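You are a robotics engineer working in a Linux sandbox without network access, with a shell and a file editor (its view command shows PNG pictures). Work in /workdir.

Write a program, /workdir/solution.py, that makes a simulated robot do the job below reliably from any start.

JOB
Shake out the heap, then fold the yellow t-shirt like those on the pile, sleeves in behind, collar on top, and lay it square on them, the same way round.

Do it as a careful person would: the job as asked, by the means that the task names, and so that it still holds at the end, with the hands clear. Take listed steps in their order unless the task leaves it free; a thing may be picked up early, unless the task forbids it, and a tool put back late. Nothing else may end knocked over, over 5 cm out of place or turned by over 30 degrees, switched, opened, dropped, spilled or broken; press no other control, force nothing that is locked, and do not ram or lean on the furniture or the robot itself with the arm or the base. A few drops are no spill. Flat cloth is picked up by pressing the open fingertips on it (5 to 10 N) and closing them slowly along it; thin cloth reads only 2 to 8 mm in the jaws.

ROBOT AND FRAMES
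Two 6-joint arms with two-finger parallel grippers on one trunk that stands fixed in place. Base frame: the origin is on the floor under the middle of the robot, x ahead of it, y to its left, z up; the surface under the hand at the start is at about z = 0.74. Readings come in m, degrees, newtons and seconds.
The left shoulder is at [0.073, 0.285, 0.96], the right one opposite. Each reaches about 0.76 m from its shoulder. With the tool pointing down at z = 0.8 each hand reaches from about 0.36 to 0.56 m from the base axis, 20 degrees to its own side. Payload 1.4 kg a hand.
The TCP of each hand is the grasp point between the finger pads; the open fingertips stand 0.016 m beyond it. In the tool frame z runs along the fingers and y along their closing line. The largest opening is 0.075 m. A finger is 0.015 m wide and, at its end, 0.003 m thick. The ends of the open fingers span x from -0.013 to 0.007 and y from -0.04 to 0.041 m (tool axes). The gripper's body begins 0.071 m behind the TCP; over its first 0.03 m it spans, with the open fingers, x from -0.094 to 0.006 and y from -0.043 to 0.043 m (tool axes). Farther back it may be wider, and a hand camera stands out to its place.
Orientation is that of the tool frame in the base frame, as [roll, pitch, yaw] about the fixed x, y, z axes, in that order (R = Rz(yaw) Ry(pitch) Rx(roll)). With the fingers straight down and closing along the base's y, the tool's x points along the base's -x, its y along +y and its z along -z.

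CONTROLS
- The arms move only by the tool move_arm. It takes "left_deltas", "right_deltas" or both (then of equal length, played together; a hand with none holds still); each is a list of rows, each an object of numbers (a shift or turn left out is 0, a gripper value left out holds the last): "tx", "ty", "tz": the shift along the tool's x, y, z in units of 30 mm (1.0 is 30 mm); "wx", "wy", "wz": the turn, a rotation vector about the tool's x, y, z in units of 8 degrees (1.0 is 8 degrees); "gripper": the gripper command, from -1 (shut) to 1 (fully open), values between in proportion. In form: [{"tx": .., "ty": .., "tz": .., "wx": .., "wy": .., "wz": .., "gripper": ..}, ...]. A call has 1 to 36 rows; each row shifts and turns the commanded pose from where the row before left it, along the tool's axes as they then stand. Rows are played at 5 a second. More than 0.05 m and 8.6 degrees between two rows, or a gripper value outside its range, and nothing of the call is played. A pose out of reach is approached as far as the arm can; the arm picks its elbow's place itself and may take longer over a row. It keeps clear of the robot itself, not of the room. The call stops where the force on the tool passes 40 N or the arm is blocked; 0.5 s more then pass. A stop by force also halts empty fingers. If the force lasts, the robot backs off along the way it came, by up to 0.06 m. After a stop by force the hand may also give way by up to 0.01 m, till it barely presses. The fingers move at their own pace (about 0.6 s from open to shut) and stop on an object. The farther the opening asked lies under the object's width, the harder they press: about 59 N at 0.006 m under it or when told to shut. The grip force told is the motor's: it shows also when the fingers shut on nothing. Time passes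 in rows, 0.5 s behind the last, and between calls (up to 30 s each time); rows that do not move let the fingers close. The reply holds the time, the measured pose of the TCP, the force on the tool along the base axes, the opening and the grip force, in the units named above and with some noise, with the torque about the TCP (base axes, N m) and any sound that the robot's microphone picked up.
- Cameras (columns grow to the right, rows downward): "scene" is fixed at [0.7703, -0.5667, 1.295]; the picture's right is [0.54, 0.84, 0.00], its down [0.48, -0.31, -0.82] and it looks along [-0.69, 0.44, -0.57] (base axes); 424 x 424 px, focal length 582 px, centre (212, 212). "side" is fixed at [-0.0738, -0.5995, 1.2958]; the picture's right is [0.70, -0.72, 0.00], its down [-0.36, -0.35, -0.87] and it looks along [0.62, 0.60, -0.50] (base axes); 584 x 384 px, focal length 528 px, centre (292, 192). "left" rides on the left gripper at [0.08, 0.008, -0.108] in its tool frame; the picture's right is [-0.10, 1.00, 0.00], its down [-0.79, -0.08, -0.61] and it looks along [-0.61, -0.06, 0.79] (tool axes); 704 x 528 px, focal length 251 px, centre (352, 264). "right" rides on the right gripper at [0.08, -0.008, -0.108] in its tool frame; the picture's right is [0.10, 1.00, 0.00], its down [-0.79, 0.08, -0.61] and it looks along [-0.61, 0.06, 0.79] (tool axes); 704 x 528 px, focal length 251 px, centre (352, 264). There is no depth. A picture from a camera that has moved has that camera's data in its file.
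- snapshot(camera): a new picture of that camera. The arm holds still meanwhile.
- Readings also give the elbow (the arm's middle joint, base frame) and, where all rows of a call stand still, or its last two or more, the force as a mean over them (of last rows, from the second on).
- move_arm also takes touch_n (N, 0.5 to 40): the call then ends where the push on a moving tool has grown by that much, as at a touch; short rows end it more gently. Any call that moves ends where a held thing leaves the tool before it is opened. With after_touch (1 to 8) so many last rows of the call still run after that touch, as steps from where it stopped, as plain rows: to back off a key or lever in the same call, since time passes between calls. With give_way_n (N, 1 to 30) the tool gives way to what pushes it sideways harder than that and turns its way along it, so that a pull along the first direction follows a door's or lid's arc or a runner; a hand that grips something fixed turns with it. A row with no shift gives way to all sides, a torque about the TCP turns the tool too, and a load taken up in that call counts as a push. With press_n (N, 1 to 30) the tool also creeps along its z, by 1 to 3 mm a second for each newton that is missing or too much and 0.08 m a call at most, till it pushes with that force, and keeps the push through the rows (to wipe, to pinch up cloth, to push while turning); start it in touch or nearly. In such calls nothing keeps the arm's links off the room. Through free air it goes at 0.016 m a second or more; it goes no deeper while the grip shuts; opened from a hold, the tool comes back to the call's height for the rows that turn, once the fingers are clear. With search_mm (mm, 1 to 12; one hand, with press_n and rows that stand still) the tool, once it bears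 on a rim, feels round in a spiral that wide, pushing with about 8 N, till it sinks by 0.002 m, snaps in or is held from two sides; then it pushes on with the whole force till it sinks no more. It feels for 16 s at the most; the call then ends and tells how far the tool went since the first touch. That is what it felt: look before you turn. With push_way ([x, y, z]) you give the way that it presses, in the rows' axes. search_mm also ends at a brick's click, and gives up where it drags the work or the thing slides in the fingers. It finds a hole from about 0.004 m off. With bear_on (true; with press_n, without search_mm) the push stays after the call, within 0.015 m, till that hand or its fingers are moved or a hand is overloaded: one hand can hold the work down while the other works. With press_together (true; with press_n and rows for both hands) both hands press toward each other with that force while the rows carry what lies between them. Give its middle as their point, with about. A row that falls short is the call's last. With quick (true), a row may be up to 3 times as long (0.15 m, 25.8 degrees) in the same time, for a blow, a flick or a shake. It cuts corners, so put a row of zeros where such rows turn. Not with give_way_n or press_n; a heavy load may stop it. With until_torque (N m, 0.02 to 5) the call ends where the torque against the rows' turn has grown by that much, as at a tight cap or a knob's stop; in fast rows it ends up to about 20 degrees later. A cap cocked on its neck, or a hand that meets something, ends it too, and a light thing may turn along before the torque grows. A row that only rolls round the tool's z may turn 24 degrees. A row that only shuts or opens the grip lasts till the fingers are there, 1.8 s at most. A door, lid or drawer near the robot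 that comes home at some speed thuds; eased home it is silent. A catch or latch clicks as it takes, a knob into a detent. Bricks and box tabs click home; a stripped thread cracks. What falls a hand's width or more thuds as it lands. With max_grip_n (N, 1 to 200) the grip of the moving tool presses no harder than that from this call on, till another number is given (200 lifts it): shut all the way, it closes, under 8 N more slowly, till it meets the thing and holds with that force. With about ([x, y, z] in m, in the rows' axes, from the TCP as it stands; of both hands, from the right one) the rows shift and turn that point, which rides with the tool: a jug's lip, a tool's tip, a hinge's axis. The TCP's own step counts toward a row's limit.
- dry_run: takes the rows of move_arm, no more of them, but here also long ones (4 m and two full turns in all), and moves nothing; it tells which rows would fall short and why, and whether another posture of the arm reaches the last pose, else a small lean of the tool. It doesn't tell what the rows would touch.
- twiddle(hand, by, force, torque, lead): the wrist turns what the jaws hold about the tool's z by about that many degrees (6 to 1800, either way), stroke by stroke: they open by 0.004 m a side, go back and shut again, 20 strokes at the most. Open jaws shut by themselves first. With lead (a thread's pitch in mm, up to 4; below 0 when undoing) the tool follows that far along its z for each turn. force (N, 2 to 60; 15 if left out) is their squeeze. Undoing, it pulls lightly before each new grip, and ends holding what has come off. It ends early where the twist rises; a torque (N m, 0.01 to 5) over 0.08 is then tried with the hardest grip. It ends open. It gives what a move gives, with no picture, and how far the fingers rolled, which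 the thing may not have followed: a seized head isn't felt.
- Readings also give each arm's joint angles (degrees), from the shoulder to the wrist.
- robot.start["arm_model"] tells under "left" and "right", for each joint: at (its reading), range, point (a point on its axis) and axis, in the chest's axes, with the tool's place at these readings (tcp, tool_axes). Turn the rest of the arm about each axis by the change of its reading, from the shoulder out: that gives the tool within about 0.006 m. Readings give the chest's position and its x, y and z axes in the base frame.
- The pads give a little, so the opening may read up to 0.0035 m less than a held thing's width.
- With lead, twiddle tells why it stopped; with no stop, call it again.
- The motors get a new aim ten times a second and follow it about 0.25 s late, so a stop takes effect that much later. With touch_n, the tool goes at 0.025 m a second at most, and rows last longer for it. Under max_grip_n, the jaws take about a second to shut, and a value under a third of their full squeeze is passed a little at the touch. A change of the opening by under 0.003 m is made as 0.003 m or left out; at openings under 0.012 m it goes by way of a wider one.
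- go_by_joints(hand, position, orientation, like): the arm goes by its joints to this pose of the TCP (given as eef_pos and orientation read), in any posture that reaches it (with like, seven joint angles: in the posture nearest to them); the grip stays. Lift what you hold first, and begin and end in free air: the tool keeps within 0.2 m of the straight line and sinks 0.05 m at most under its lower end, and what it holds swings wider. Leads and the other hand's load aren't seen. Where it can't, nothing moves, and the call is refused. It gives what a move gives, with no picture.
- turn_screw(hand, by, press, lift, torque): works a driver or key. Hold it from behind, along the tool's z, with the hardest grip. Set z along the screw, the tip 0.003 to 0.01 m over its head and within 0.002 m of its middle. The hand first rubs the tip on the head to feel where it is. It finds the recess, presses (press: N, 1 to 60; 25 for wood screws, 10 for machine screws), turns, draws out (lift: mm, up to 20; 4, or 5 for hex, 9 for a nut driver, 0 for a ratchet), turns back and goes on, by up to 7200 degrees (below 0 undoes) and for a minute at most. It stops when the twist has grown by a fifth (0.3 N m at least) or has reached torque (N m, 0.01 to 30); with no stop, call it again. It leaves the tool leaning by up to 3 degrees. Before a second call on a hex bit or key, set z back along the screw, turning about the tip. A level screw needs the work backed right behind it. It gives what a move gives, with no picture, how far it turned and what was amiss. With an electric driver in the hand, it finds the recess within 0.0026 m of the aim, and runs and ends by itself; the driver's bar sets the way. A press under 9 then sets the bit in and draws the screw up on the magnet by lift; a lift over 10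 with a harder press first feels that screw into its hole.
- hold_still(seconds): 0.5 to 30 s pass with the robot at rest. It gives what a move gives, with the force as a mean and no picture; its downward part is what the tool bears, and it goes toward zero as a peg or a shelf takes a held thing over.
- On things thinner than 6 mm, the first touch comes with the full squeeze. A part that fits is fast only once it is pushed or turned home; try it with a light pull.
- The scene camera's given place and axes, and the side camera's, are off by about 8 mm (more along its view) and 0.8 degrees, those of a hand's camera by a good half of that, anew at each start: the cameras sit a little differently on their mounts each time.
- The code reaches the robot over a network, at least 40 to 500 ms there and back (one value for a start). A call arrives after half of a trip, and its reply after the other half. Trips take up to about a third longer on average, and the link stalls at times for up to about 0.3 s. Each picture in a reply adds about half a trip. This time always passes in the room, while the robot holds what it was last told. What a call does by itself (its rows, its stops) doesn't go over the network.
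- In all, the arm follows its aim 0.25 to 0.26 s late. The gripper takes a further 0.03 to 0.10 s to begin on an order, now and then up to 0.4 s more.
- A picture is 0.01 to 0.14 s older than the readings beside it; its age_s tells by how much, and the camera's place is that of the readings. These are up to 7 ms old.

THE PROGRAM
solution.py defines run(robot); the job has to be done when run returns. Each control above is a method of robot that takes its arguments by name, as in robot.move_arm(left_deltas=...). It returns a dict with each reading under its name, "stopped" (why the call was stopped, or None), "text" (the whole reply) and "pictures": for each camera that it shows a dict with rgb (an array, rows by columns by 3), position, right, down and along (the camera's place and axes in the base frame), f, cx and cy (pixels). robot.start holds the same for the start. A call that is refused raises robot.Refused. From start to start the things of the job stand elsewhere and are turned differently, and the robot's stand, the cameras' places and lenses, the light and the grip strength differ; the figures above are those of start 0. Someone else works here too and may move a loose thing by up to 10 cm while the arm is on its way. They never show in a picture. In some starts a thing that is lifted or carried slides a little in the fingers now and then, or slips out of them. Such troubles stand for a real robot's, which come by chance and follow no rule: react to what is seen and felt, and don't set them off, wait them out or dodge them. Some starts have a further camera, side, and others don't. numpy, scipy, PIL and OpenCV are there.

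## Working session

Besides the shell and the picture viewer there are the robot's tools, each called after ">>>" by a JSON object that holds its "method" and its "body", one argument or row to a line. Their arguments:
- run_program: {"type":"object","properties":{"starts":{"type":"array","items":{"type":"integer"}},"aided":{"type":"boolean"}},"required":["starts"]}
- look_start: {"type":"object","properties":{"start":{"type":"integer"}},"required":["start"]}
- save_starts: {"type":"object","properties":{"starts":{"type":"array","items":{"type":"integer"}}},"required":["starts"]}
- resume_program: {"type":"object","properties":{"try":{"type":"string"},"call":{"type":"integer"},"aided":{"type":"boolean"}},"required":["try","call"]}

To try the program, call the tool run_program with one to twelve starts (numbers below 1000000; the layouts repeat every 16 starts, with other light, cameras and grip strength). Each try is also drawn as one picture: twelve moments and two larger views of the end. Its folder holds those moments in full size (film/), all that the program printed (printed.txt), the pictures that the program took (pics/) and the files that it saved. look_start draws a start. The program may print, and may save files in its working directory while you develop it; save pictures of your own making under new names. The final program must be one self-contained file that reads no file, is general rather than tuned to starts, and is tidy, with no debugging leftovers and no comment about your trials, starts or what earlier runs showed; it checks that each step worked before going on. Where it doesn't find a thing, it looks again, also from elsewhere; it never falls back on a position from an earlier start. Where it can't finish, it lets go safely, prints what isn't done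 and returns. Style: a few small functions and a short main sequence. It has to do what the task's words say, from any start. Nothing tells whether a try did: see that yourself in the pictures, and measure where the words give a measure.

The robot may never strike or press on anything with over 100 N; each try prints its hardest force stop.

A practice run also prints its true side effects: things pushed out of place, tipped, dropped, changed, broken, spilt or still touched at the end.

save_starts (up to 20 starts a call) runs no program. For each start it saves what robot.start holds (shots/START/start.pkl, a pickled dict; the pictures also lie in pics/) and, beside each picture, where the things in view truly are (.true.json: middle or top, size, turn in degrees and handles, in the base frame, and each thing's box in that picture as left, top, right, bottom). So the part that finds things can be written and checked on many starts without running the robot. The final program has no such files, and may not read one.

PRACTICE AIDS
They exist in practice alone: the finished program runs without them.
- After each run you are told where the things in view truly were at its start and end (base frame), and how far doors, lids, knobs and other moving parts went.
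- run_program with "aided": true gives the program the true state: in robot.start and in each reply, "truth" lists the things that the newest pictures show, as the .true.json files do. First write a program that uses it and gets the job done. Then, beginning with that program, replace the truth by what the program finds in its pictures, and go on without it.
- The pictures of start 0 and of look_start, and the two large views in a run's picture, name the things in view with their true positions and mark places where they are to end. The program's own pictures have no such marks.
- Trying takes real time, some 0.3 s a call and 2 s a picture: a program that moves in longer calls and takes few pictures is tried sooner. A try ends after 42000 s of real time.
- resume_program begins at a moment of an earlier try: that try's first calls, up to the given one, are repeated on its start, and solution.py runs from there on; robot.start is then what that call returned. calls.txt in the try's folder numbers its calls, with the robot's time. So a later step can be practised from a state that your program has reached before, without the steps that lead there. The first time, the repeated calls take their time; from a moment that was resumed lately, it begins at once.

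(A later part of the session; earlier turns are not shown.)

```bash
cd /workdir && cat src/c_*.py src/d_*.py
```

```text
# ---------------------------------------------------------------- self-calibration

ERROR_SPREAD = np.array([1.5, 0.4, 0.4, 2, 2, 2.5] + [0.004] * 3 + [0.3] * 3)
GRIPPER_OUTLINE = np.array([[-0.33, -0.24], [-0.9, 0.3], [-0.62, 0.8], [-0.5, 1.1], [0.5, 1.1], [0.62, 0.8],
                            [0.9, 0.3], [0.33, -0.24], [0.13, -0.2], [0.13, 0.25], [-0.13, 0.25], [-0.13, -0.2]])


def gripper_mask(view):
    """The part of a hand camera's picture that its own open gripper may cover."""
    mask = np.zeros(view.rgb.shape[:2], np.uint8)
    return cv2.fillPoly(mask, [np.int32(GRIPPER_OUTLINE * view.f + view.centre)], 1) > 0


def landmarks(view):
    grey = cv2.cvtColor(view.rgb, cv2.COLOR_RGB2GRAY)
    sift = cv2.SIFT_create(1200, contrastThreshold=0.02, enable_precise_upscale=True)
    points, looks = sift.detectAndCompute(grey, np.uint8(~gripper_mask(view)))
    if len(points) < 2:
        return np.zeros((2, 2)), np.zeros((2, 128), np.float32)
    return (np.array([p.pt for p in points]) - view.centre) / view.f, np.sqrt(looks / looks.sum(1, keepdims=True))


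def shared_rays(a, b, most=60):
    """Rays to the landmarks that two pictures share."""
    distance = np.sqrt(np.maximum(2 - 2 * a[1] @ b[1].T, 0))
    best, nearest = distance.argmin(1), np.partition(distance, 1, axis=1)
    sure = (nearest[:, 0] < 0.75 * nearest[:, 1]) & (distance.argmin(0)[best] == np.arange(len(best)))
    pairs = np.hstack([a[0][sure], b[0][best[sure]]])
    if len(pairs) < 15:
        return pairs[:0]
    fitting = cv2.findEssentialMat(pairs[:, :2].copy(), pairs[:, 2:].copy(), np.eye(3), cv2.RANSAC, 0.999, 0.004)[1]
    if fitting is None or fitting.sum() < 12:
        return pairs[:0]
    return np.random.default_rng(0).permutation(pairs[fitting.ravel() > 0])[:most]


def fit_errors(rig, shots):
    """Find the joint zeros and camera mounts under which the rays of all pictures meet."""
    marks = [landmarks(rig.view(shot)) for shot in shots]
    found = [(i, j, shared_rays(marks[i], marks[j])) for i, j in itertools.combinations(range(len(shots)), 2)]
    first, second = (np.concatenate([np.full(len(f[2]), f[k]) for f in found]) for k in (0, 1))
    pairs = np.vstack([f[2] for f in found])
    rays = [np.c_[pairs[:, k:k + 2], np.ones(len(pairs))] for k in (0, 2)]

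    def misses(x, scale):
        errors = dict(zip(HANDS, x.reshape(2, 12) * ERROR_SPREAD))
        places, axes = map(np.array, zip(*(rig.camera(hand, q, errors[hand]) for hand, q, _ in shots)))
        a, b = np.einsum("nij,nj->ni", axes[first], rays[0]), np.einsum("nij,nj->ni", axes[second], rays[1])
        base = places[second] - places[first]
        across_a, across_b = np.cross(base, a), np.cross(base, b)
        miss = (across_a * b).sum(1) / np.sqrt((across_a ** 2 + across_b ** 2).sum(1)) / scale
        return np.r_[0.3 * miss / np.sqrt(1 + miss ** 2 / 4), x]

    x = np.zeros(24)
    for scale in (0.03, 0.008, 0.002):
        x = least_squares(misses, x, args=(scale,), max_nfev=8).x
    rig.errors = dict(zip(HANDS, x.reshape(2, 12) * ERROR_SPREAD))
    return int(np.sum(np.abs(misses(x, 0.002)[:-24]) < 0.4))


SURVEY = [([0.31, 0.30, 1.19, 55, 0, -30], [0.31, -0.30, 1.19, 55, 0, 0]),
          ([0.44, 0.02, 0.955, 15, 0, 50], [0.42, -0.42, 0.955, 10, 0, 55]),
          ([0.27, -0.05, 0.915, 20, -15, 70], [0.27, -0.50, 0.915, 20, -15, 60]),
          ([0.43, 0.11, 1.14, 40, -25, 20], [0.43, -0.275, 1.14, 40, -25, 20]),
          ([0.28, 0.225, 0.905, 10, 20, -30], [0.29, -0.165, 0.925, 10, 20, -30]),
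          ([0.475, 0.25, 0.905, 25, 15, -55], [0.475, -0.145, 0.945, 30, 15, -55]),
          ([0.27, 0.06, 1.135, 27, 11, -110], [0.30, -0.425, 1.115, 22, 26, -110])]


def calibrate(rig):
    shots = [rig.snapshot(hand) for hand in HANDS]
    for poses in SURVEY:
        rig.move(dict(zip(HANDS, poses)))
        shots += [rig.snapshot(hand) for hand in HANDS]
    agreeing = fit_errors(rig, shots)
    for hand in HANDS:
        rig.pose[hand] = pose_of(hand, *rig.true_tool(hand))
    return agreeing


# ---------------------------------------------------------------- seeing
# Places on the table are complex numbers x + iy. Pictures are redrawn as maps of the table top,
# whose rows run along x and whose columns run along y.

CELL, MAP_CORNER, MAP_SHAPE = 0.002, -0.8j, (400, 620)
MAP = MAP_CORNER + CELL * (np.arange(MAP_SHAPE[0])[:, None] + 1j * np.arange(MAP_SHAPE[1]))


def towards(degrees):
    return np.exp(1j * np.radians(degrees))


def read_map(values, places):
    cells = (np.ravel(places) - MAP_CORNER) / CELL
    return map_coordinates(values, [cells.real, cells.imag], np.float32, order=1, mode="nearest").reshape(np.shape(places))


def disc(diameter):
    return cv2.getStructuringElement(cv2.MORPH_ELLIPSE, (2 * round(diameter / CELL / 2) + 1,) * 2)


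def largest_patch(mask):
    count, labels, stats, _ = cv2.connectedComponentsWithStats(np.uint8(mask), connectivity=4)
    return labels == 1 + stats[1:, cv2.CC_STAT_AREA].argmax() if count > 1 else np.zeros(mask.shape, bool)


def yellow(rgb):
    hue, saturation, value = cv2.split(cv2.cvtColor(cv2.GaussianBlur(rgb, (3, 3), 0), cv2.COLOR_RGB2HSV))
    return (hue >= 11) & (hue <= 29) & (saturation > 135) & (value > 25)


def pink(rgb):
    red, green, blue = cv2.split(np.log(cv2.GaussianBlur(np.float32(rgb), (3, 3), 0) + 8))
    return (red - green > 0.2) & (red + blue - 2 * green > 0.3) & (red > 4)


def table_map(view, height=TABLE + 0.003):
    """The picture as seen from above at this height, and where the table is really in sight."""
    seen = np.float32((np.dstack([MAP.real, MAP.imag, np.full(MAP_SHAPE, height)]) - view.place) @ view.axes)
    pixels = np.float32(view.f * seen[..., :2] / np.maximum(seen[..., 2:], 1e-3) + view.centre)
    free = np.uint8(~gripper_mask(view) | (view.rgb.max(2) > 110) | yellow(view.rgb) | pink(view.rgb))
    free = cv2.erode(free, np.ones((5, 5)))
    return cv2.remap(view.rgb, pixels, None, cv2.INTER_LINEAR), cv2.remap(free, pixels, None, cv2.INTER_NEAREST) > 0


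def mosaic(maps):
    """One map out of several, each filling the gaps of those before it."""
    whole = np.zeros(MAP_SHAPE + (3,), np.uint8)
    for rgb, seen in maps[::-1]:
        whole[seen] = rgb[seen]
    return whole


def bare_table(rgb, seen):
    """The plain, pale ground round the shirt, with the shirt's own place."""
    light = np.log(cv2.GaussianBlur(np.float32(rgb), (0, 0), 1.2) + 8)
    even = cv2.morphologyEx(light, cv2.MORPH_GRADIENT, np.ones((5, 5))).max(2) < 0.12
    plain = cv2.morphologyEx(np.uint8(seen & even & (np.ptp(light, axis=2) < 0.4) & (rgb.max(2) > 90)),
                             cv2.MORPH_OPEN, disc(0.05))
    return largest_patch(plain | cv2.dilate(np.uint8(largest_patch(yellow(rgb) & seen)), disc(0.05)))


def trace(corners, step=0.004):
    """Evenly spaced points along a line that runs anticlockwise, over their outward normals."""
    length = np.r_[0, np.cumsum(abs(np.diff(corners)))]
    along = np.arange(step / 2, length[-1], step)
    ahead = np.interp(along + step, length, corners) - np.interp(along - step, length, corners)
    return np.array([np.interp(along, length, corners), -1j * ahead / np.maximum(abs(ahead), 1e-9)])


def outline(mask):
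    contours = cv2.findContours(np.uint8(mask), cv2.RETR_EXTERNAL, cv2.CHAIN_APPROX_NONE)[0]
    columns, rows = max(contours, key=len)[:, 0].T
    corners = np.convolve(np.pad(MAP[rows, columns], (2, 3), "wrap"), np.ones(5) / 5, "valid")
    points, normals = trace(corners, 0.003)
    return np.array([points + normals * CELL / 2, normals])


class Fit(namedtuple("Fit", "origin way share")):
    """Where a pattern lies and points, and what share of it was found there."""

    def at(self, points):
        return self.origin + self.way * points

    def own(self, places):
        return (places - self.origin) / self.way


def match(edge, pattern, headings=(-180, 180)):
    """Lay a pattern, or a part of one, on an outline so that as much of it as possible coincides."""
    def spread(points, normals):
        return np.c_[points.real, points.imag, 0.012 * normals.real, 0.012 * normals.imag]

    def guess(way):
        i, j = np.nonzero((edge[1, ::2, None] * np.conj(way * pattern[1, ::2])).real > 0.92)
        votes = edge[0, ::2][i] - way * pattern[0, ::2][j]
        low = edge[0].mean() - 0.6 - 0.6j
        tally = np.histogram2d((votes - low).real, (votes - low).imag, 200, [[0, 1.2]] * 2)[0]
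        tally = cv2.GaussianBlur(tally, (0, 0), 1.0)
        return Fit(low + 0.006 * (complex(*np.unravel_index(tally.argmax(), tally.shape)) + 0.5 + 0.5j), way, tally.max())

    def refine(fit):
        for scale in np.geomspace(0.015, 0.005, 8):
            points = fit.at(pattern[0])
            distance, nearest = tree.query(spread(points, fit.way * pattern[1]))
            goals, normals = edge[:, nearest]
            weight, middle = 1 / (1 + (distance / scale) ** 2), points.mean()
            terms = (np.array([1 + 0 * points, 1j + 0 * points, 1j * (points - middle), goals - points]) * normals.conj()).real
            x, y, spin = np.linalg.lstsq((terms[:3] * weight).T, terms[3] * weight, rcond=0.003)[0]
            fit = Fit(middle + (fit.origin - middle) * np.exp(1j * spin) + x + 1j * y, fit.way * np.exp(1j * spin),
                      np.mean(1 / (1 + (distance / 0.01) ** 4)))
        return fit

    tree = cKDTree(spread(*edge))
    guesses = sorted(map(guess, towards(np.arange(*headings, 6))), key=lambda fit: -fit.share)
    fits = [fit if abs(fit.way - first.way) < 0.35 else fit._replace(share=0) for first in guesses[:10] for fit in [refine(first)]]
    return max(fits, key=lambda fit: fit.share)


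# ---------------------------------------------------------------- the shirt's pattern
# From between the collar's tips; real parts point away from the hem, imaginary parts to the left.

NECK, SHOULDER_END, SLEEVE_END = -0.017 + 0.066j, -0.046 + 0.137j, -0.109 + 0.246j
CUFF_END, ARMPIT, HEM_END = -0.194 + 0.198j, -0.18 + 0.163j, -0.42 + 0.155j
COLLAR = [NECK.conjugate(), -0.052j, -0.009 - 0.03j, -0.011, -0.009 + 0.03j, 0.052j, NECK]
SLEEVE = [SHOULDER_END, SLEEVE_END, CUFF_END, ARMPIT]


def mirrored(corners):
    return list(np.conj(corners[::-1]))


def both_sides(side):
    return trace(mirrored(side) + COLLAR + side + [np.conj(side[-1])])


HALF_LENGTH, HALF_WIDTH = 0.215, 0.084
FLANK = [-0.21 + 0.16j, -0.38 + 0.155j]
FLAT = np.hstack([trace([SHOULDER_END.conjugate()] + COLLAR + [SHOULDER_END]), trace(FLANK), trace(mirrored(FLANK))])
LEFT_TOP = trace(COLLAR + SLEEVE)
RIGHT_TOP = trace(mirrored(SLEEVE) + COLLAR)
HEM = trace([HEM_END + 0.12 + 0.004j, HEM_END, HEM_END.conjugate(), HEM_END.conjugate() + 0.12 - 0.004j])
STRIP = both_sides([-0.027 + 1j * HALF_WIDTH, -0.42 + 0.08j])
FOLDED = both_sides([-0.022 + 0.087j, -0.208 + 0.085j, -0.215 + 0.05j])


def stray(edge, fit, pattern):
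    """The greatest distance between an outline and a pattern laid on it."""
    distances = abs(edge[0][:, None] - fit.at(pattern[0]))
    return max(distances.min(0).max(), distances.min(1).max())


def neckline(rgb, shirt):
    """The deep round seam that only the collar's front has: how dark it shows, and its centre."""
    light = np.log(cv2.GaussianBlur(np.float32(rgb[..., :2]).sum(2), (0, 0), 0.6) + 8)
    light[~yellow(rgb)] = np.nan
    centres = shirt.at(np.arange(-0.03, 0.026, 0.0015)[:, None] + 1j * np.arange(-0.036, 0.037, 0.0015)).ravel()
    arcs = -shirt.way * np.arange(0.035, 0.066, 0.0025)[:, None] * towards(np.linspace(-60, 60, 48))
    rings = read_map(light, centres[:, None, None] + arcs)
    darker = np.nan_to_num((rings[:, :-4] + rings[:, 4:]) / 2 - rings[:, 2:-2])
    all_along = np.sort(darker.reshape(len(centres), -1, 6, 8).mean(3))[..., 1].max(1)
    return all_along.max(), centres[all_along.argmax()]
```

```bash
cd /workdir && cat src/e_*.py src/f_*.py
```

```text
# ---------------------------------------------------------------- the table and what is on it

PILE_TOP, PILE_SIZE = TABLE + 0.042, np.array([0.229, 0.189])
OVER_PILE = {"left": [0.27, 0.06, 1.135, 27, 11, -110], "right": [0.30, -0.425, 1.115, 22, 26, -110]}
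OVER_SHIRT = [0.38, -0.04, 1.115, 28, -30, 105]
PARKED = {"left": np.array([0.3, 0.33, 1.05, 15, 0, 0]), "right": np.array([0.26, -0.55, 1.05, 15, 0, 0])}


def flat(position):
    return complex(*position[:2])


def unit(way):
    return way / abs(way)


def area(mask):
    return mask.sum() * CELL ** 2


def distance_to(mask):
    """Distance to a region of the map; below zero within it."""
    return CELL * (distance_transform_edt(~mask) - distance_transform_edt(mask))


class Scene:
    """What the hand cameras have shown of the table."""

    def __init__(self):
        self.bare, self.pile, self.obstacles = np.zeros(MAP_SHAPE, bool), None, []

    def look(self, rig):
        """Find the shirt and the pile, from other places too if need be."""
        for shift in ([0, 0], [0.05, 0.06], [0.03, -0.06]):
            aside = np.r_[shift, 0, 0, 0, 0]
            rig.move(*travel(rig, self, {hand: OVER_PILE[hand] + aside for hand in HANDS}, WIDE_OPEN))
            over_pile, right = rig.see("left"), rig.see("right")
            rig.move({"left": OVER_SHIRT + aside})
            if self.find([right, rig.see("left"), over_pile]):
                return self.map_free_room()
        raise Interrupted("the yellow t-shirt or the pile is not in sight")

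    def find(self, views):
        self.views, self.maps = views, [table_map(view) for view in views]
        self.seen_by = {"right": largest_patch(yellow(mosaic(self.maps))),
                        "left": largest_patch(yellow(mosaic(self.maps[1:] + self.maps[:1])))}
        self.shirt = self.seen_by["left"] & self.seen_by["right"]
        top = largest_patch(pink(self.at_height(PILE_TOP - 0.007)))
        if area(top) > 0.028:
            self.pile = match(outline(top), FOLDED)
        return self.pile is not None and area(self.shirt) > 0.005

    def at_height(self, height):
        return mosaic([table_map(view, height) for view in self.views[::-1]])

    def map_free_room(self):
        self.bare |= np.any([bare_table(*one) for one in self.maps], 0)
        beside = self.pile.own(MAP) + HALF_LENGTH / 2
        self.to_pile = distance_to((abs(beside.real) < 0.115) & (abs(beside.imag) < 0.1))
        free = cv2.morphologyEx(np.uint8(self.bare | (self.to_pile < 0.05)), cv2.MORPH_CLOSE, disc(0.02))
        in_the_way = cv2.morphologyEx(free, cv2.MORPH_OPEN, disc(0.12)) == 0
        self.to_things = distance_to(in_the_way & (MAP.real > 0.3) & (MAP.imag < 0.25))
        to_edge = distance_to(in_the_way & (MAP.real <= 0.3))
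        self.crowding = np.max([0 * to_edge, 0.015 - self.to_things, 0.4 * (0.01 - to_edge), 0.015 - self.to_pile], 0)
        self.obstacles = [(self.to_pile, PILE_TOP, 0), (self.to_things, 1.0, 0.25)]

    def collar(self, shirt):
        """The place between the collar's tips, or None unless the collar shows its front."""
        darkness, centres = map(np.array, zip(*(neckline(rgb, shirt) for rgb, _ in self.maps)))
        LOG(RIG[0], 'neckline', darkness)
        if darkness.mean() > 0.033:
            below = centres[darkness > 0.033].mean() - 0.045 * shirt.way
            return self.edge_from("right", below, shirt.way) + 0.011 * shirt.way

    def edge_from(self, hand, inside, way):
        """Where a line from within the shirt leaves it, as this hand's camera sees it."""
        line = inside + way * np.arange(0, 0.3, 0.001)
        return line[np.argmax(read_map(np.float32(self.seen_by[hand]), line) < 0.5)]

    def on_cloth(self, place):
        inner = MAP[cv2.erode(np.uint8(self.shirt), disc(0.02)) > 0]
        return inner[abs(inner - place).argmin()]

    def awkward(self, hand, places):
        """By how much places on the table lie too near or too far for a pinch of this hand."""
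        away = abs(places - flat(SHOULDER[hand]))
        return np.max([0 * away, away - 0.605, 0.17 - away, 2 * (0.22 - places.real),
                       2 * (0.04 - read_map(self.to_pile, places)), 0.04 - read_map(self.to_things, places)], 0)

    def best_place(self, shape, aim, touched, far):
        """Where a shape lies free, with its touched places handy and its far place within the left hand's reach."""
        origins = (np.arange(0.19, 0.355, 0.01)[:, None] + 1j * np.arange(-0.5, 0, 0.01)).reshape(-1, 1, 1)
        turns = np.arange(-30, 31, 5)[:, None]

        def at(points):
            return origins + towards(aim + turns) * np.atleast_1d(points)

        rim = trace(np.r_[shape, shape[0]], 0.04)[0]
        excess = [0.8 * read_map(self.crowding, at(np.r_[rim, (rim[::3] + rim.mean()) / 2, rim.mean()])),
                  np.maximum(abs(at(far) - flat(SHOULDER["left"])) - 0.7, 0), 2 * np.maximum(0.22 - at(far).real, 0),
                  *(self.awkward(hand, at(touched[hand])) for hand in HANDS)]
        cost = sum((part ** 2).sum(2) for part in excess)
        cost += (0.0005 * turns.T) ** 2 + (0.05 * abs(origins[:, 0] - 0.22 + 0.2j)) ** 2
        i, j = np.unravel_index(cost.argmin(), cost.shape)
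        return Fit(origins[i, 0, 0], towards(aim + turns[j, 0]), cost.min())


# ---------------------------------------------------------------- postures
# Each arm is covered with balls (x, y, z, radius) in the axes of its upper arm, forearm, wrist and tool.

BALLS = [np.array(part) for part in (
    [[0, 0, 0.1, 0.06], [0, 0, 0.167, 0.057], [0, 0, 0.231, 0.07]],
    [[-0.06, 0, 0.033, 0.104], [0, 0, 0.14, 0.056], [-0.007, 0, 0.206, 0.058], [0.006, 0, 0.252, 0.063]],
    [[0.066, 0, -0.076, 0.047]],
    [[-0.012, 0, -0.025, 0.034], [-0.002, 0.03, -0.07, 0.019], [-0.002, -0.03, -0.07, 0.019], [-0.077, 0.024, -0.082, 0.026],
     [-0.077, -0.024, -0.082, 0.026], [-0.055, 0, -0.17, 0.042], [0.09, 0, -0.138, 0.019], [0.027, 0, -0.143, 0.021]])]
RADII = np.vstack(BALLS)[:, 3]
OF_HAND, BEHIND_FINGERS = slice(8, None), slice(9, None)


def balls(hand, q):
    upper, fore, rest, axes = links(q)
    frames = [(0, turn("y", q[1])), (upper, turn("y", q[1] + q[2] - FOREARM_BEND)),
              (upper + fore, turn("y", q[1] + q[2] + q[3] - 180)), (upper + fore + rest, axes)]
    centres = np.vstack([origin + part[:, :3] @ frame.T for part, (origin, frame) in zip(BALLS, frames)])
    return SHOULDER[hand] + (centres + [0.02, 0, 0]) @ turn("z", q[0]).T


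def from_trunk(x, y, z):
    """Distance from the beam that carries the arms, and from their two posts."""
    ahead, above = x - 0.159, abs(z - 0.83) - 0.027
    beam = np.linalg.norm(np.maximum([ahead, abs(y) - 0.44, above], 0), axis=0) + np.minimum(np.maximum(ahead, above), 0) * (abs(y) < 0.44)
    return np.minimum(beam, np.linalg.norm([x - 0.054, abs(y) - 0.3, np.maximum(z - 0.977, 0)], axis=0) - 0.06)


def strain(rig, scene, joints):
    """By how much the arms go beyond their ranges, into each other and into the things around, in metres."""
    left, right = (balls(hand, rig.as_read(hand, joints[hand])) for hand in HANDS)
    between = np.linalg.norm(left[:, None] - right, axis=2) - RADII[:, None] - RADII
    trunk = from_trunk(*np.vstack([left[OF_HAND], right[OF_HAND]]).T) - np.tile(RADII[OF_HAND], 2)
    tight = np.r_[-between.ravel(), 0.025 - trunk]
    x, y, z = np.vstack([balls(hand, joints[hand])[BEHIND_FINGERS] for hand in HANDS]).T
    things = [np.maximum(read_map(distance, x + 1j * y) + slope * (z - TABLE), z - top)
              for distance, top, slope in scene.obstacles]
    room = np.min(things + [z - TABLE - 0.01], 0) - np.tile(RADII[BEHIND_FINGERS], 2)
    beyond = [0.002 * (np.maximum(JOINT_LOW - q, q - JOINT_HIGH) + 1.5) for q in joints.values()]
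    return np.maximum(0, np.concatenate([np.maximum(tight, 0.08 * (tight + 0.02)), 0.002 - room, *beyond]))


def pointing(closing, lean=0):
    """Axes of a hand that closes along one way and leans from the vertical by a vector in degrees."""
    leaning = Rotation.from_rotvec([np.imag(lean), -np.real(lean), 0], degrees=True).as_matrix()
    return leaning @ turn("z", np.angle(closing, deg=True) - 90) @ DOWN


def postures(rig, scene, places, height, wanted, before=None):
    """Poses with the fingertips at these places and as near the wanted axes as the arms and the room allow.

    They follow on from the poses before; without those, they are for a pinch, with both fingertips level.
    """
    tips = {hand: np.array([place.real, place.imag, z]) for (hand, place), z in zip(places.items(), np.broadcast_to(height, len(places)))}
    first = np.array([(before[hand] if before else within_reach(hand, pose_of(hand, tips[hand], wanted[hand])))[3:]
                      for hand in tips])
    ideal = np.array([wanted[hand] for hand in tips])

    def poses(change):
        return {hand: np.r_[tips[hand], angles] for hand, angles in zip(tips, first + change.reshape(-1, 3))}

    def misses(change):
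        joints = {hand: joints_for(hand, pose) for hand, pose in {**rig.pose, **poses(change)}.items()}
        axes = np.array([tool_at(hand, joints[hand])[1] for hand in tips])
        twist = axes[:, 0, 1] * ideal[:, 1, 1] - axes[:, 1, 1] * ideal[:, 0, 1]
        return np.r_[300 * strain(rig, scene, joints), 30 * (not before) * axes[:, 2, 1], (axes - ideal).ravel(), 3 * twist, 0.008 * change]

    tried = []
    for tilt in (0, 25, -20):
        tried.append(least_squares(misses, np.tile([tilt, 0.0, 0.0], len(tips)), x_scale=15.0, max_nfev=30, xtol=1e-3, ftol=1e-3))
        found = min(tried, key=lambda one: one.cost)
        if np.abs(found.fun[:-13 * len(tips)]).max() < 1.5:
            break
    else:
        LOG(rig, 'strained', bool(before), np.round(list(places.values()), 3), np.round(height, 3), np.abs(found.fun).argmax(), np.abs(found.fun).max().round(1), found.x)
        if not before and np.abs(found.fun[:-13 * len(tips)]).max() > 3:
            raise Interrupted("out of reach")
    return poses(found.x)


def travel(rig, scene, goal, opening):
    """Steps that take empty hands to these poses: both at once, or one first if that keeps them clearer."""
    def tightness(route):
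        worst, here = 0, rig.pose
        for stop in route:
            there = {**here, **stop}
            for part in np.linspace(0.1, 1, 10):
                poses = {hand: within_reach(hand, here[hand] + part * (there[hand] - here[hand])) for hand in HANDS}
                worst = max(worst, strain(rig, scene, {hand: joints_for(hand, poses[hand]) for hand in HANDS}).max())
            here = there
        return worst + 0.005 * len(route)

    routes = [[goal]] + [[{hand: poses[hand]}, goal] for poses in (goal, PARKED) for hand in goal]
    first, *rest = min(routes, key=tightness)
    return [{**first, **{hand + "_opening": opening for hand in goal}}, *rest]


# ---------------------------------------------------------------- handling cloth

PINCH_OPENING, THINNEST = 0.03, 0.0006


def raised(poses, by):
    return {hand: pose + np.array([0, 0, by, 0, 0, 0]) for hand, pose in poses.items()}


def openings(hands, width):
    return {hand + "_opening": width for hand in hands}


def axes_at(poses):
    return {hand: tool_at(hand, joints_for(hand, pose))[1] for hand, pose in poses.items()}


def way_up(rig, scene, poses, heights):
    """Poses straight above these, turned no more than need be."""
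    places, axes = {hand: flat(pose) for hand, pose in poses.items()}, axes_at(poses)
    floor, way = max(pose[2] for pose in poses.values()), [poses]
    for height in heights:
        way.append(postures(rig, scene, places, floor + height, axes, way[-1]))
    return way[1:]


def pushed_down(hand, pose, depth):
    """The command that presses straight down on something at this pose, given the way the joints yield."""
    out = unit(flat(pose) - flat(SHOULDER[hand]))
    return pose - depth * np.array([0.45 * out.real, 0.45 * out.imag, 1, 90, 0, 0])


def pressing(rig, hand):
    """The command with which a hand that touches presses with about 6 N; an arm gives the more, the farther it reaches."""
    pose = rig.pose[hand]
    give = max(0.01, 0.085 * abs(flat(pose) - flat(SHOULDER[hand])) ** 2)
    return pushed_down(hand, pose, np.clip(give - (rig.true_tool(hand)[0][2] - pose[2]), 0, 0.025))


def levelled(rig, hand):
    """The present command, turned so that both fingertips bear alike."""
    closing = rig.true_tool(hand)[1][:, 1]
    back = Rotation.from_rotvec(np.clip(closing[2], -0.06, 0.06) * np.cross([0, 0, 1], closing)).as_matrix()
    return pose_of(hand, rig.pose[hand][:3], back @ axes_at(rig.pose)[hand])


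def gather(rig, slides, opening, thickness):
    """Close the pressed fingertips along the cloth; spread it out and try again if too few layers came with it."""
    pressed = {hand: levelled(rig, hand) for hand in slides}

    def closed_to(width):
        sliding = {hand: pressed[hand] + (1 - width / opening) * slides[hand] for hand in slides}
        return {**raised(sliding, 0.05 * width), **openings(slides, width), "rows": 2}

    for again in range(3):
        rig.move(*map(closed_to, [0.035, opening] if again else []), *map(closed_to, np.linspace(opening, 0.013, round(opening / 0.01))),
                 {**closed_to(0), "rows": 1}, {"rows": 2})
        LOG(rig, 'shut', [(h, rig.width(h)) for h in slides])
        if min(map(rig.width, slides)) >= thickness:
            return


def pinch(rig, scene, places, closing=None, turning=1, opening=PINCH_OPENING, inward=0, lean=0, height=TABLE, thickness=0):
    """Press the open fingertips on the cloth and close them along it; two hands may lean and slide toward each other."""
    wanted, ends, middle = {}, {}, np.mean(list(places.values()))
    for hand, place in places.items():
        natural, to_other = 1j * unit(place - flat(SHOULDER[hand])), unit(middle - place + 1e-9)
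        way = closing or natural
        wanted[hand] = pointing(way * np.sign((way * np.sqrt(turning + 0j) / natural).real), lean * to_other)
        ends[hand] = place + inward * to_other
    poses = raised(postures(rig, scene, places, height - 0.008, wanted), 0.008)
    shut = postures(rig, scene, ends, height, axes_at(poses), poses) if inward else poses
    top, *way_down = way_up(rig, scene, poses, (0.012, 0.04, 0.08, 0.12))[::-1]
    rig.move(*travel(rig, scene, top, opening), *way_down, {**{hand: pushed_down(hand, poses[hand], 0.009) for hand in places}, "rows": 2})
    LOG(rig, 'pressed', {h: (round((rig.true_tool(h)[0][2] - rig.pose[h][2]) * 1e3, 1), rig.reading[h + '_wrist_force'][2], poses[h].round(3).tolist()) for h in places})
    rig.move({hand: pressing(rig, hand) for hand in places})
    LOG(rig, 'level', {h: (round(73 * rig.true_tool(h)[1][2, 1], 1), rig.reading[h + '_wrist_force'][2]) for h in places})
    gather(rig, {hand: shut[hand] - poses[hand] for hand in places}, opening, thickness)
    rig.move(shut)
    check_hold(rig, places, 0.0012)


def check_hold(rig, hands, thinnest=THINNEST):
    if min(rig.width(hand) for hand in hands) < thinnest:
        raise Empty


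def let_go(rig, scene, hands):
    """Open the fingers and lift them out of the cloth."""
    here = {hand: rig.pose[hand] for hand in hands}
    rig.move({**raised(here, 0.002), **openings(hands, PINCH_OPENING), "rows": 1}, {"rows": 2},
             *way_up(rig, scene, here, (0.015, 0.035, 0.07, 0.105, 0.14)))


def shake(rig, hands):
    top = {hand: rig.pose[hand] for hand in hands}
    rig.move(*[raised(top, -0.11), {}, top, {}] * 2, quick=True)
    check_hold(rig, hands)


class Hold:
    """Both hands holding the cloth. Its way points across the line between them, with the left hand on the left."""

    def __init__(self, rig, scene):
        self.rig, self.scene, self.poses = rig, scene, rig.pose
        left, right = (flat(rig.pose[hand]) for hand in HANDS)
        self.middle, self.way, self.span = (left + right) / 2, unit(left - right) / 1j, abs(left - right)
        self.height, self.lean = rig.pose["right"][2], 0
        self.twist = {hand: unit(flat(axes[:, 1])) / self.way for hand, axes in axes_at(rig.pose).items()}
        self.sideways = dict.fromkeys(HANDS, 0)

    def lean_in(self, degrees):
        """From now on, point the fingers this much farther toward each other than they are."""
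        for (hand, axes), side in zip(axes_at(self.poses).items(), (-1, 1)):
            self.sideways[hand] = np.degrees(np.arcsin((flat(axes[:, 2]) / self.way).imag)) + side * degrees

    def step(self, middle, way, height, lean=0):
        self.middle, self.way, self.height, self.lean = middle, way, height, lean
        places = {"left": middle + 0.5j * way * self.span, "right": middle - 0.5j * way * self.span}
        wanted = {hand: pointing(way * self.twist[hand], way * (lean + 1j * self.sideways[hand])) for hand in HANDS}
        self.poses = postures(self.rig, self.scene, places, height, wanted, self.poses)
        return self.poses

    def steps(self, middle, way, height, lean=0, speed=0.22):
        """Steps of one row each along a straight line; they keep the span while the hands turn."""
        start, first, low, leaning = self.middle, self.way, self.height, self.lean
        angle = np.angle(way / first, deg=True)
        count = int(max(abs(angle) / 7, np.hypot(abs(middle - start), np.abs(height - low).max()) / (0.2 * speed))) + 1
        return [self.step(start + part * (middle - start), first * towards(part * angle), low + part * (height - low),
                          leaning + part * (lean - leaning)) for part in np.arange(1, count + 1) / count]

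    def move(self, *steps, quick=False):
        self.rig.move(*steps, quick=quick)
        check_hold(self.rig, HANDS)

    def lift(self, middle, way, height):
        self.move(*self.steps(self.middle, self.way, self.height + 0.085), *self.steps(middle, way, height))

    def stretch(self, most, by=0.025):
        """Part the hands until the cloth between them is taut."""
        while self.span < most:
            self.span += by
            self.move(self.step(self.middle, self.way, self.height))
            pull = flat(np.subtract(self.rig.reading["right_wrist_force"], self.rig.reading["left_wrist_force"])) / 2
            reached = abs(flat(self.rig.true_tool("left")[0] - self.rig.true_tool("right")[0]))
            LOG(self.rig, 'stretch', round(self.span, 3), round(reached, 3), round((pull / self.way).imag, 1))
            if (pull / self.way).imag > 3:
                self.span = reached - 0.003
                self.move(self.step(self.middle, self.way, self.height))
                return

    def lay(self, place, above, *path):
        """Draw the hanging cloth down onto the table so that it trails behind the hands, by way of (ahead, height) points."""
        self.move(*self.steps(place.at(above[0]), place.way, TABLE + above[1]), {"rows": 2})
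        self.move(*(step for ahead, height, speed in path for step in self.steps(place.at(ahead), place.way, TABLE + height, 20 - 45 * height, speed)))
        PEEK(self.rig, 'low')
        let_go(self.rig, self.scene, HANDS)


def take(rig, scene, left, right, **manner):
    pinch(rig, scene, {"left": left, "right": right}, **manner)
    return Hold(rig, scene)


def back_off(rig, scene):
    """Move the hands up, apart and toward the middle of their reach."""
    places = {hand: flat(pose) + np.clip(0.35 - pose[0], -0.03, 0.03) + 0.04j * (hand == "left") for hand, pose in rig.pose.items()}
    heights = [pose[2] + np.clip(1.1 - pose[2], -0.03, 0.12) for pose in rig.pose.values()]
    rig.move(postures(rig, scene, places, heights, axes_at(rig.pose), rig.pose))


def put_down(rig, scene):
    """Lower whatever hangs from the hands onto the free table, and let go."""
    holding = [hand for hand in HANDS if THINNEST <= rig.width(hand) < 0.012 and rig.pose[hand][2] > TABLE + 0.12][-1:]
    rig.move({**openings(set(HANDS) - set(holding), 0.04), "rows": 1}, {"rows": 2})
    back_off(rig, scene)
    for hand in holding:
        free = scene.best_place(0.12 + 0.15 * towards(np.arange(0, 360, 45)), 0, dict.fromkeys(HANDS, 0.12), 0.15 - 0.1j).at(0.12)
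        rig.move(*travel(rig, scene, {other: PARKED[other] for other in HANDS if other != hand}, 0.04))
        rig.move({hand: [*rig.pose[hand][:2], TABLE + 0.5, 50, 0, 0]}, {hand: [free.real + 0.03, free.imag - 0.06, TABLE + 0.5, 60, 0, 0]},
                 {hand: [free.real, free.imag + 0.03, TABLE + 0.06, 35, 0, 0]})
        let_go(rig, scene, holding)
```

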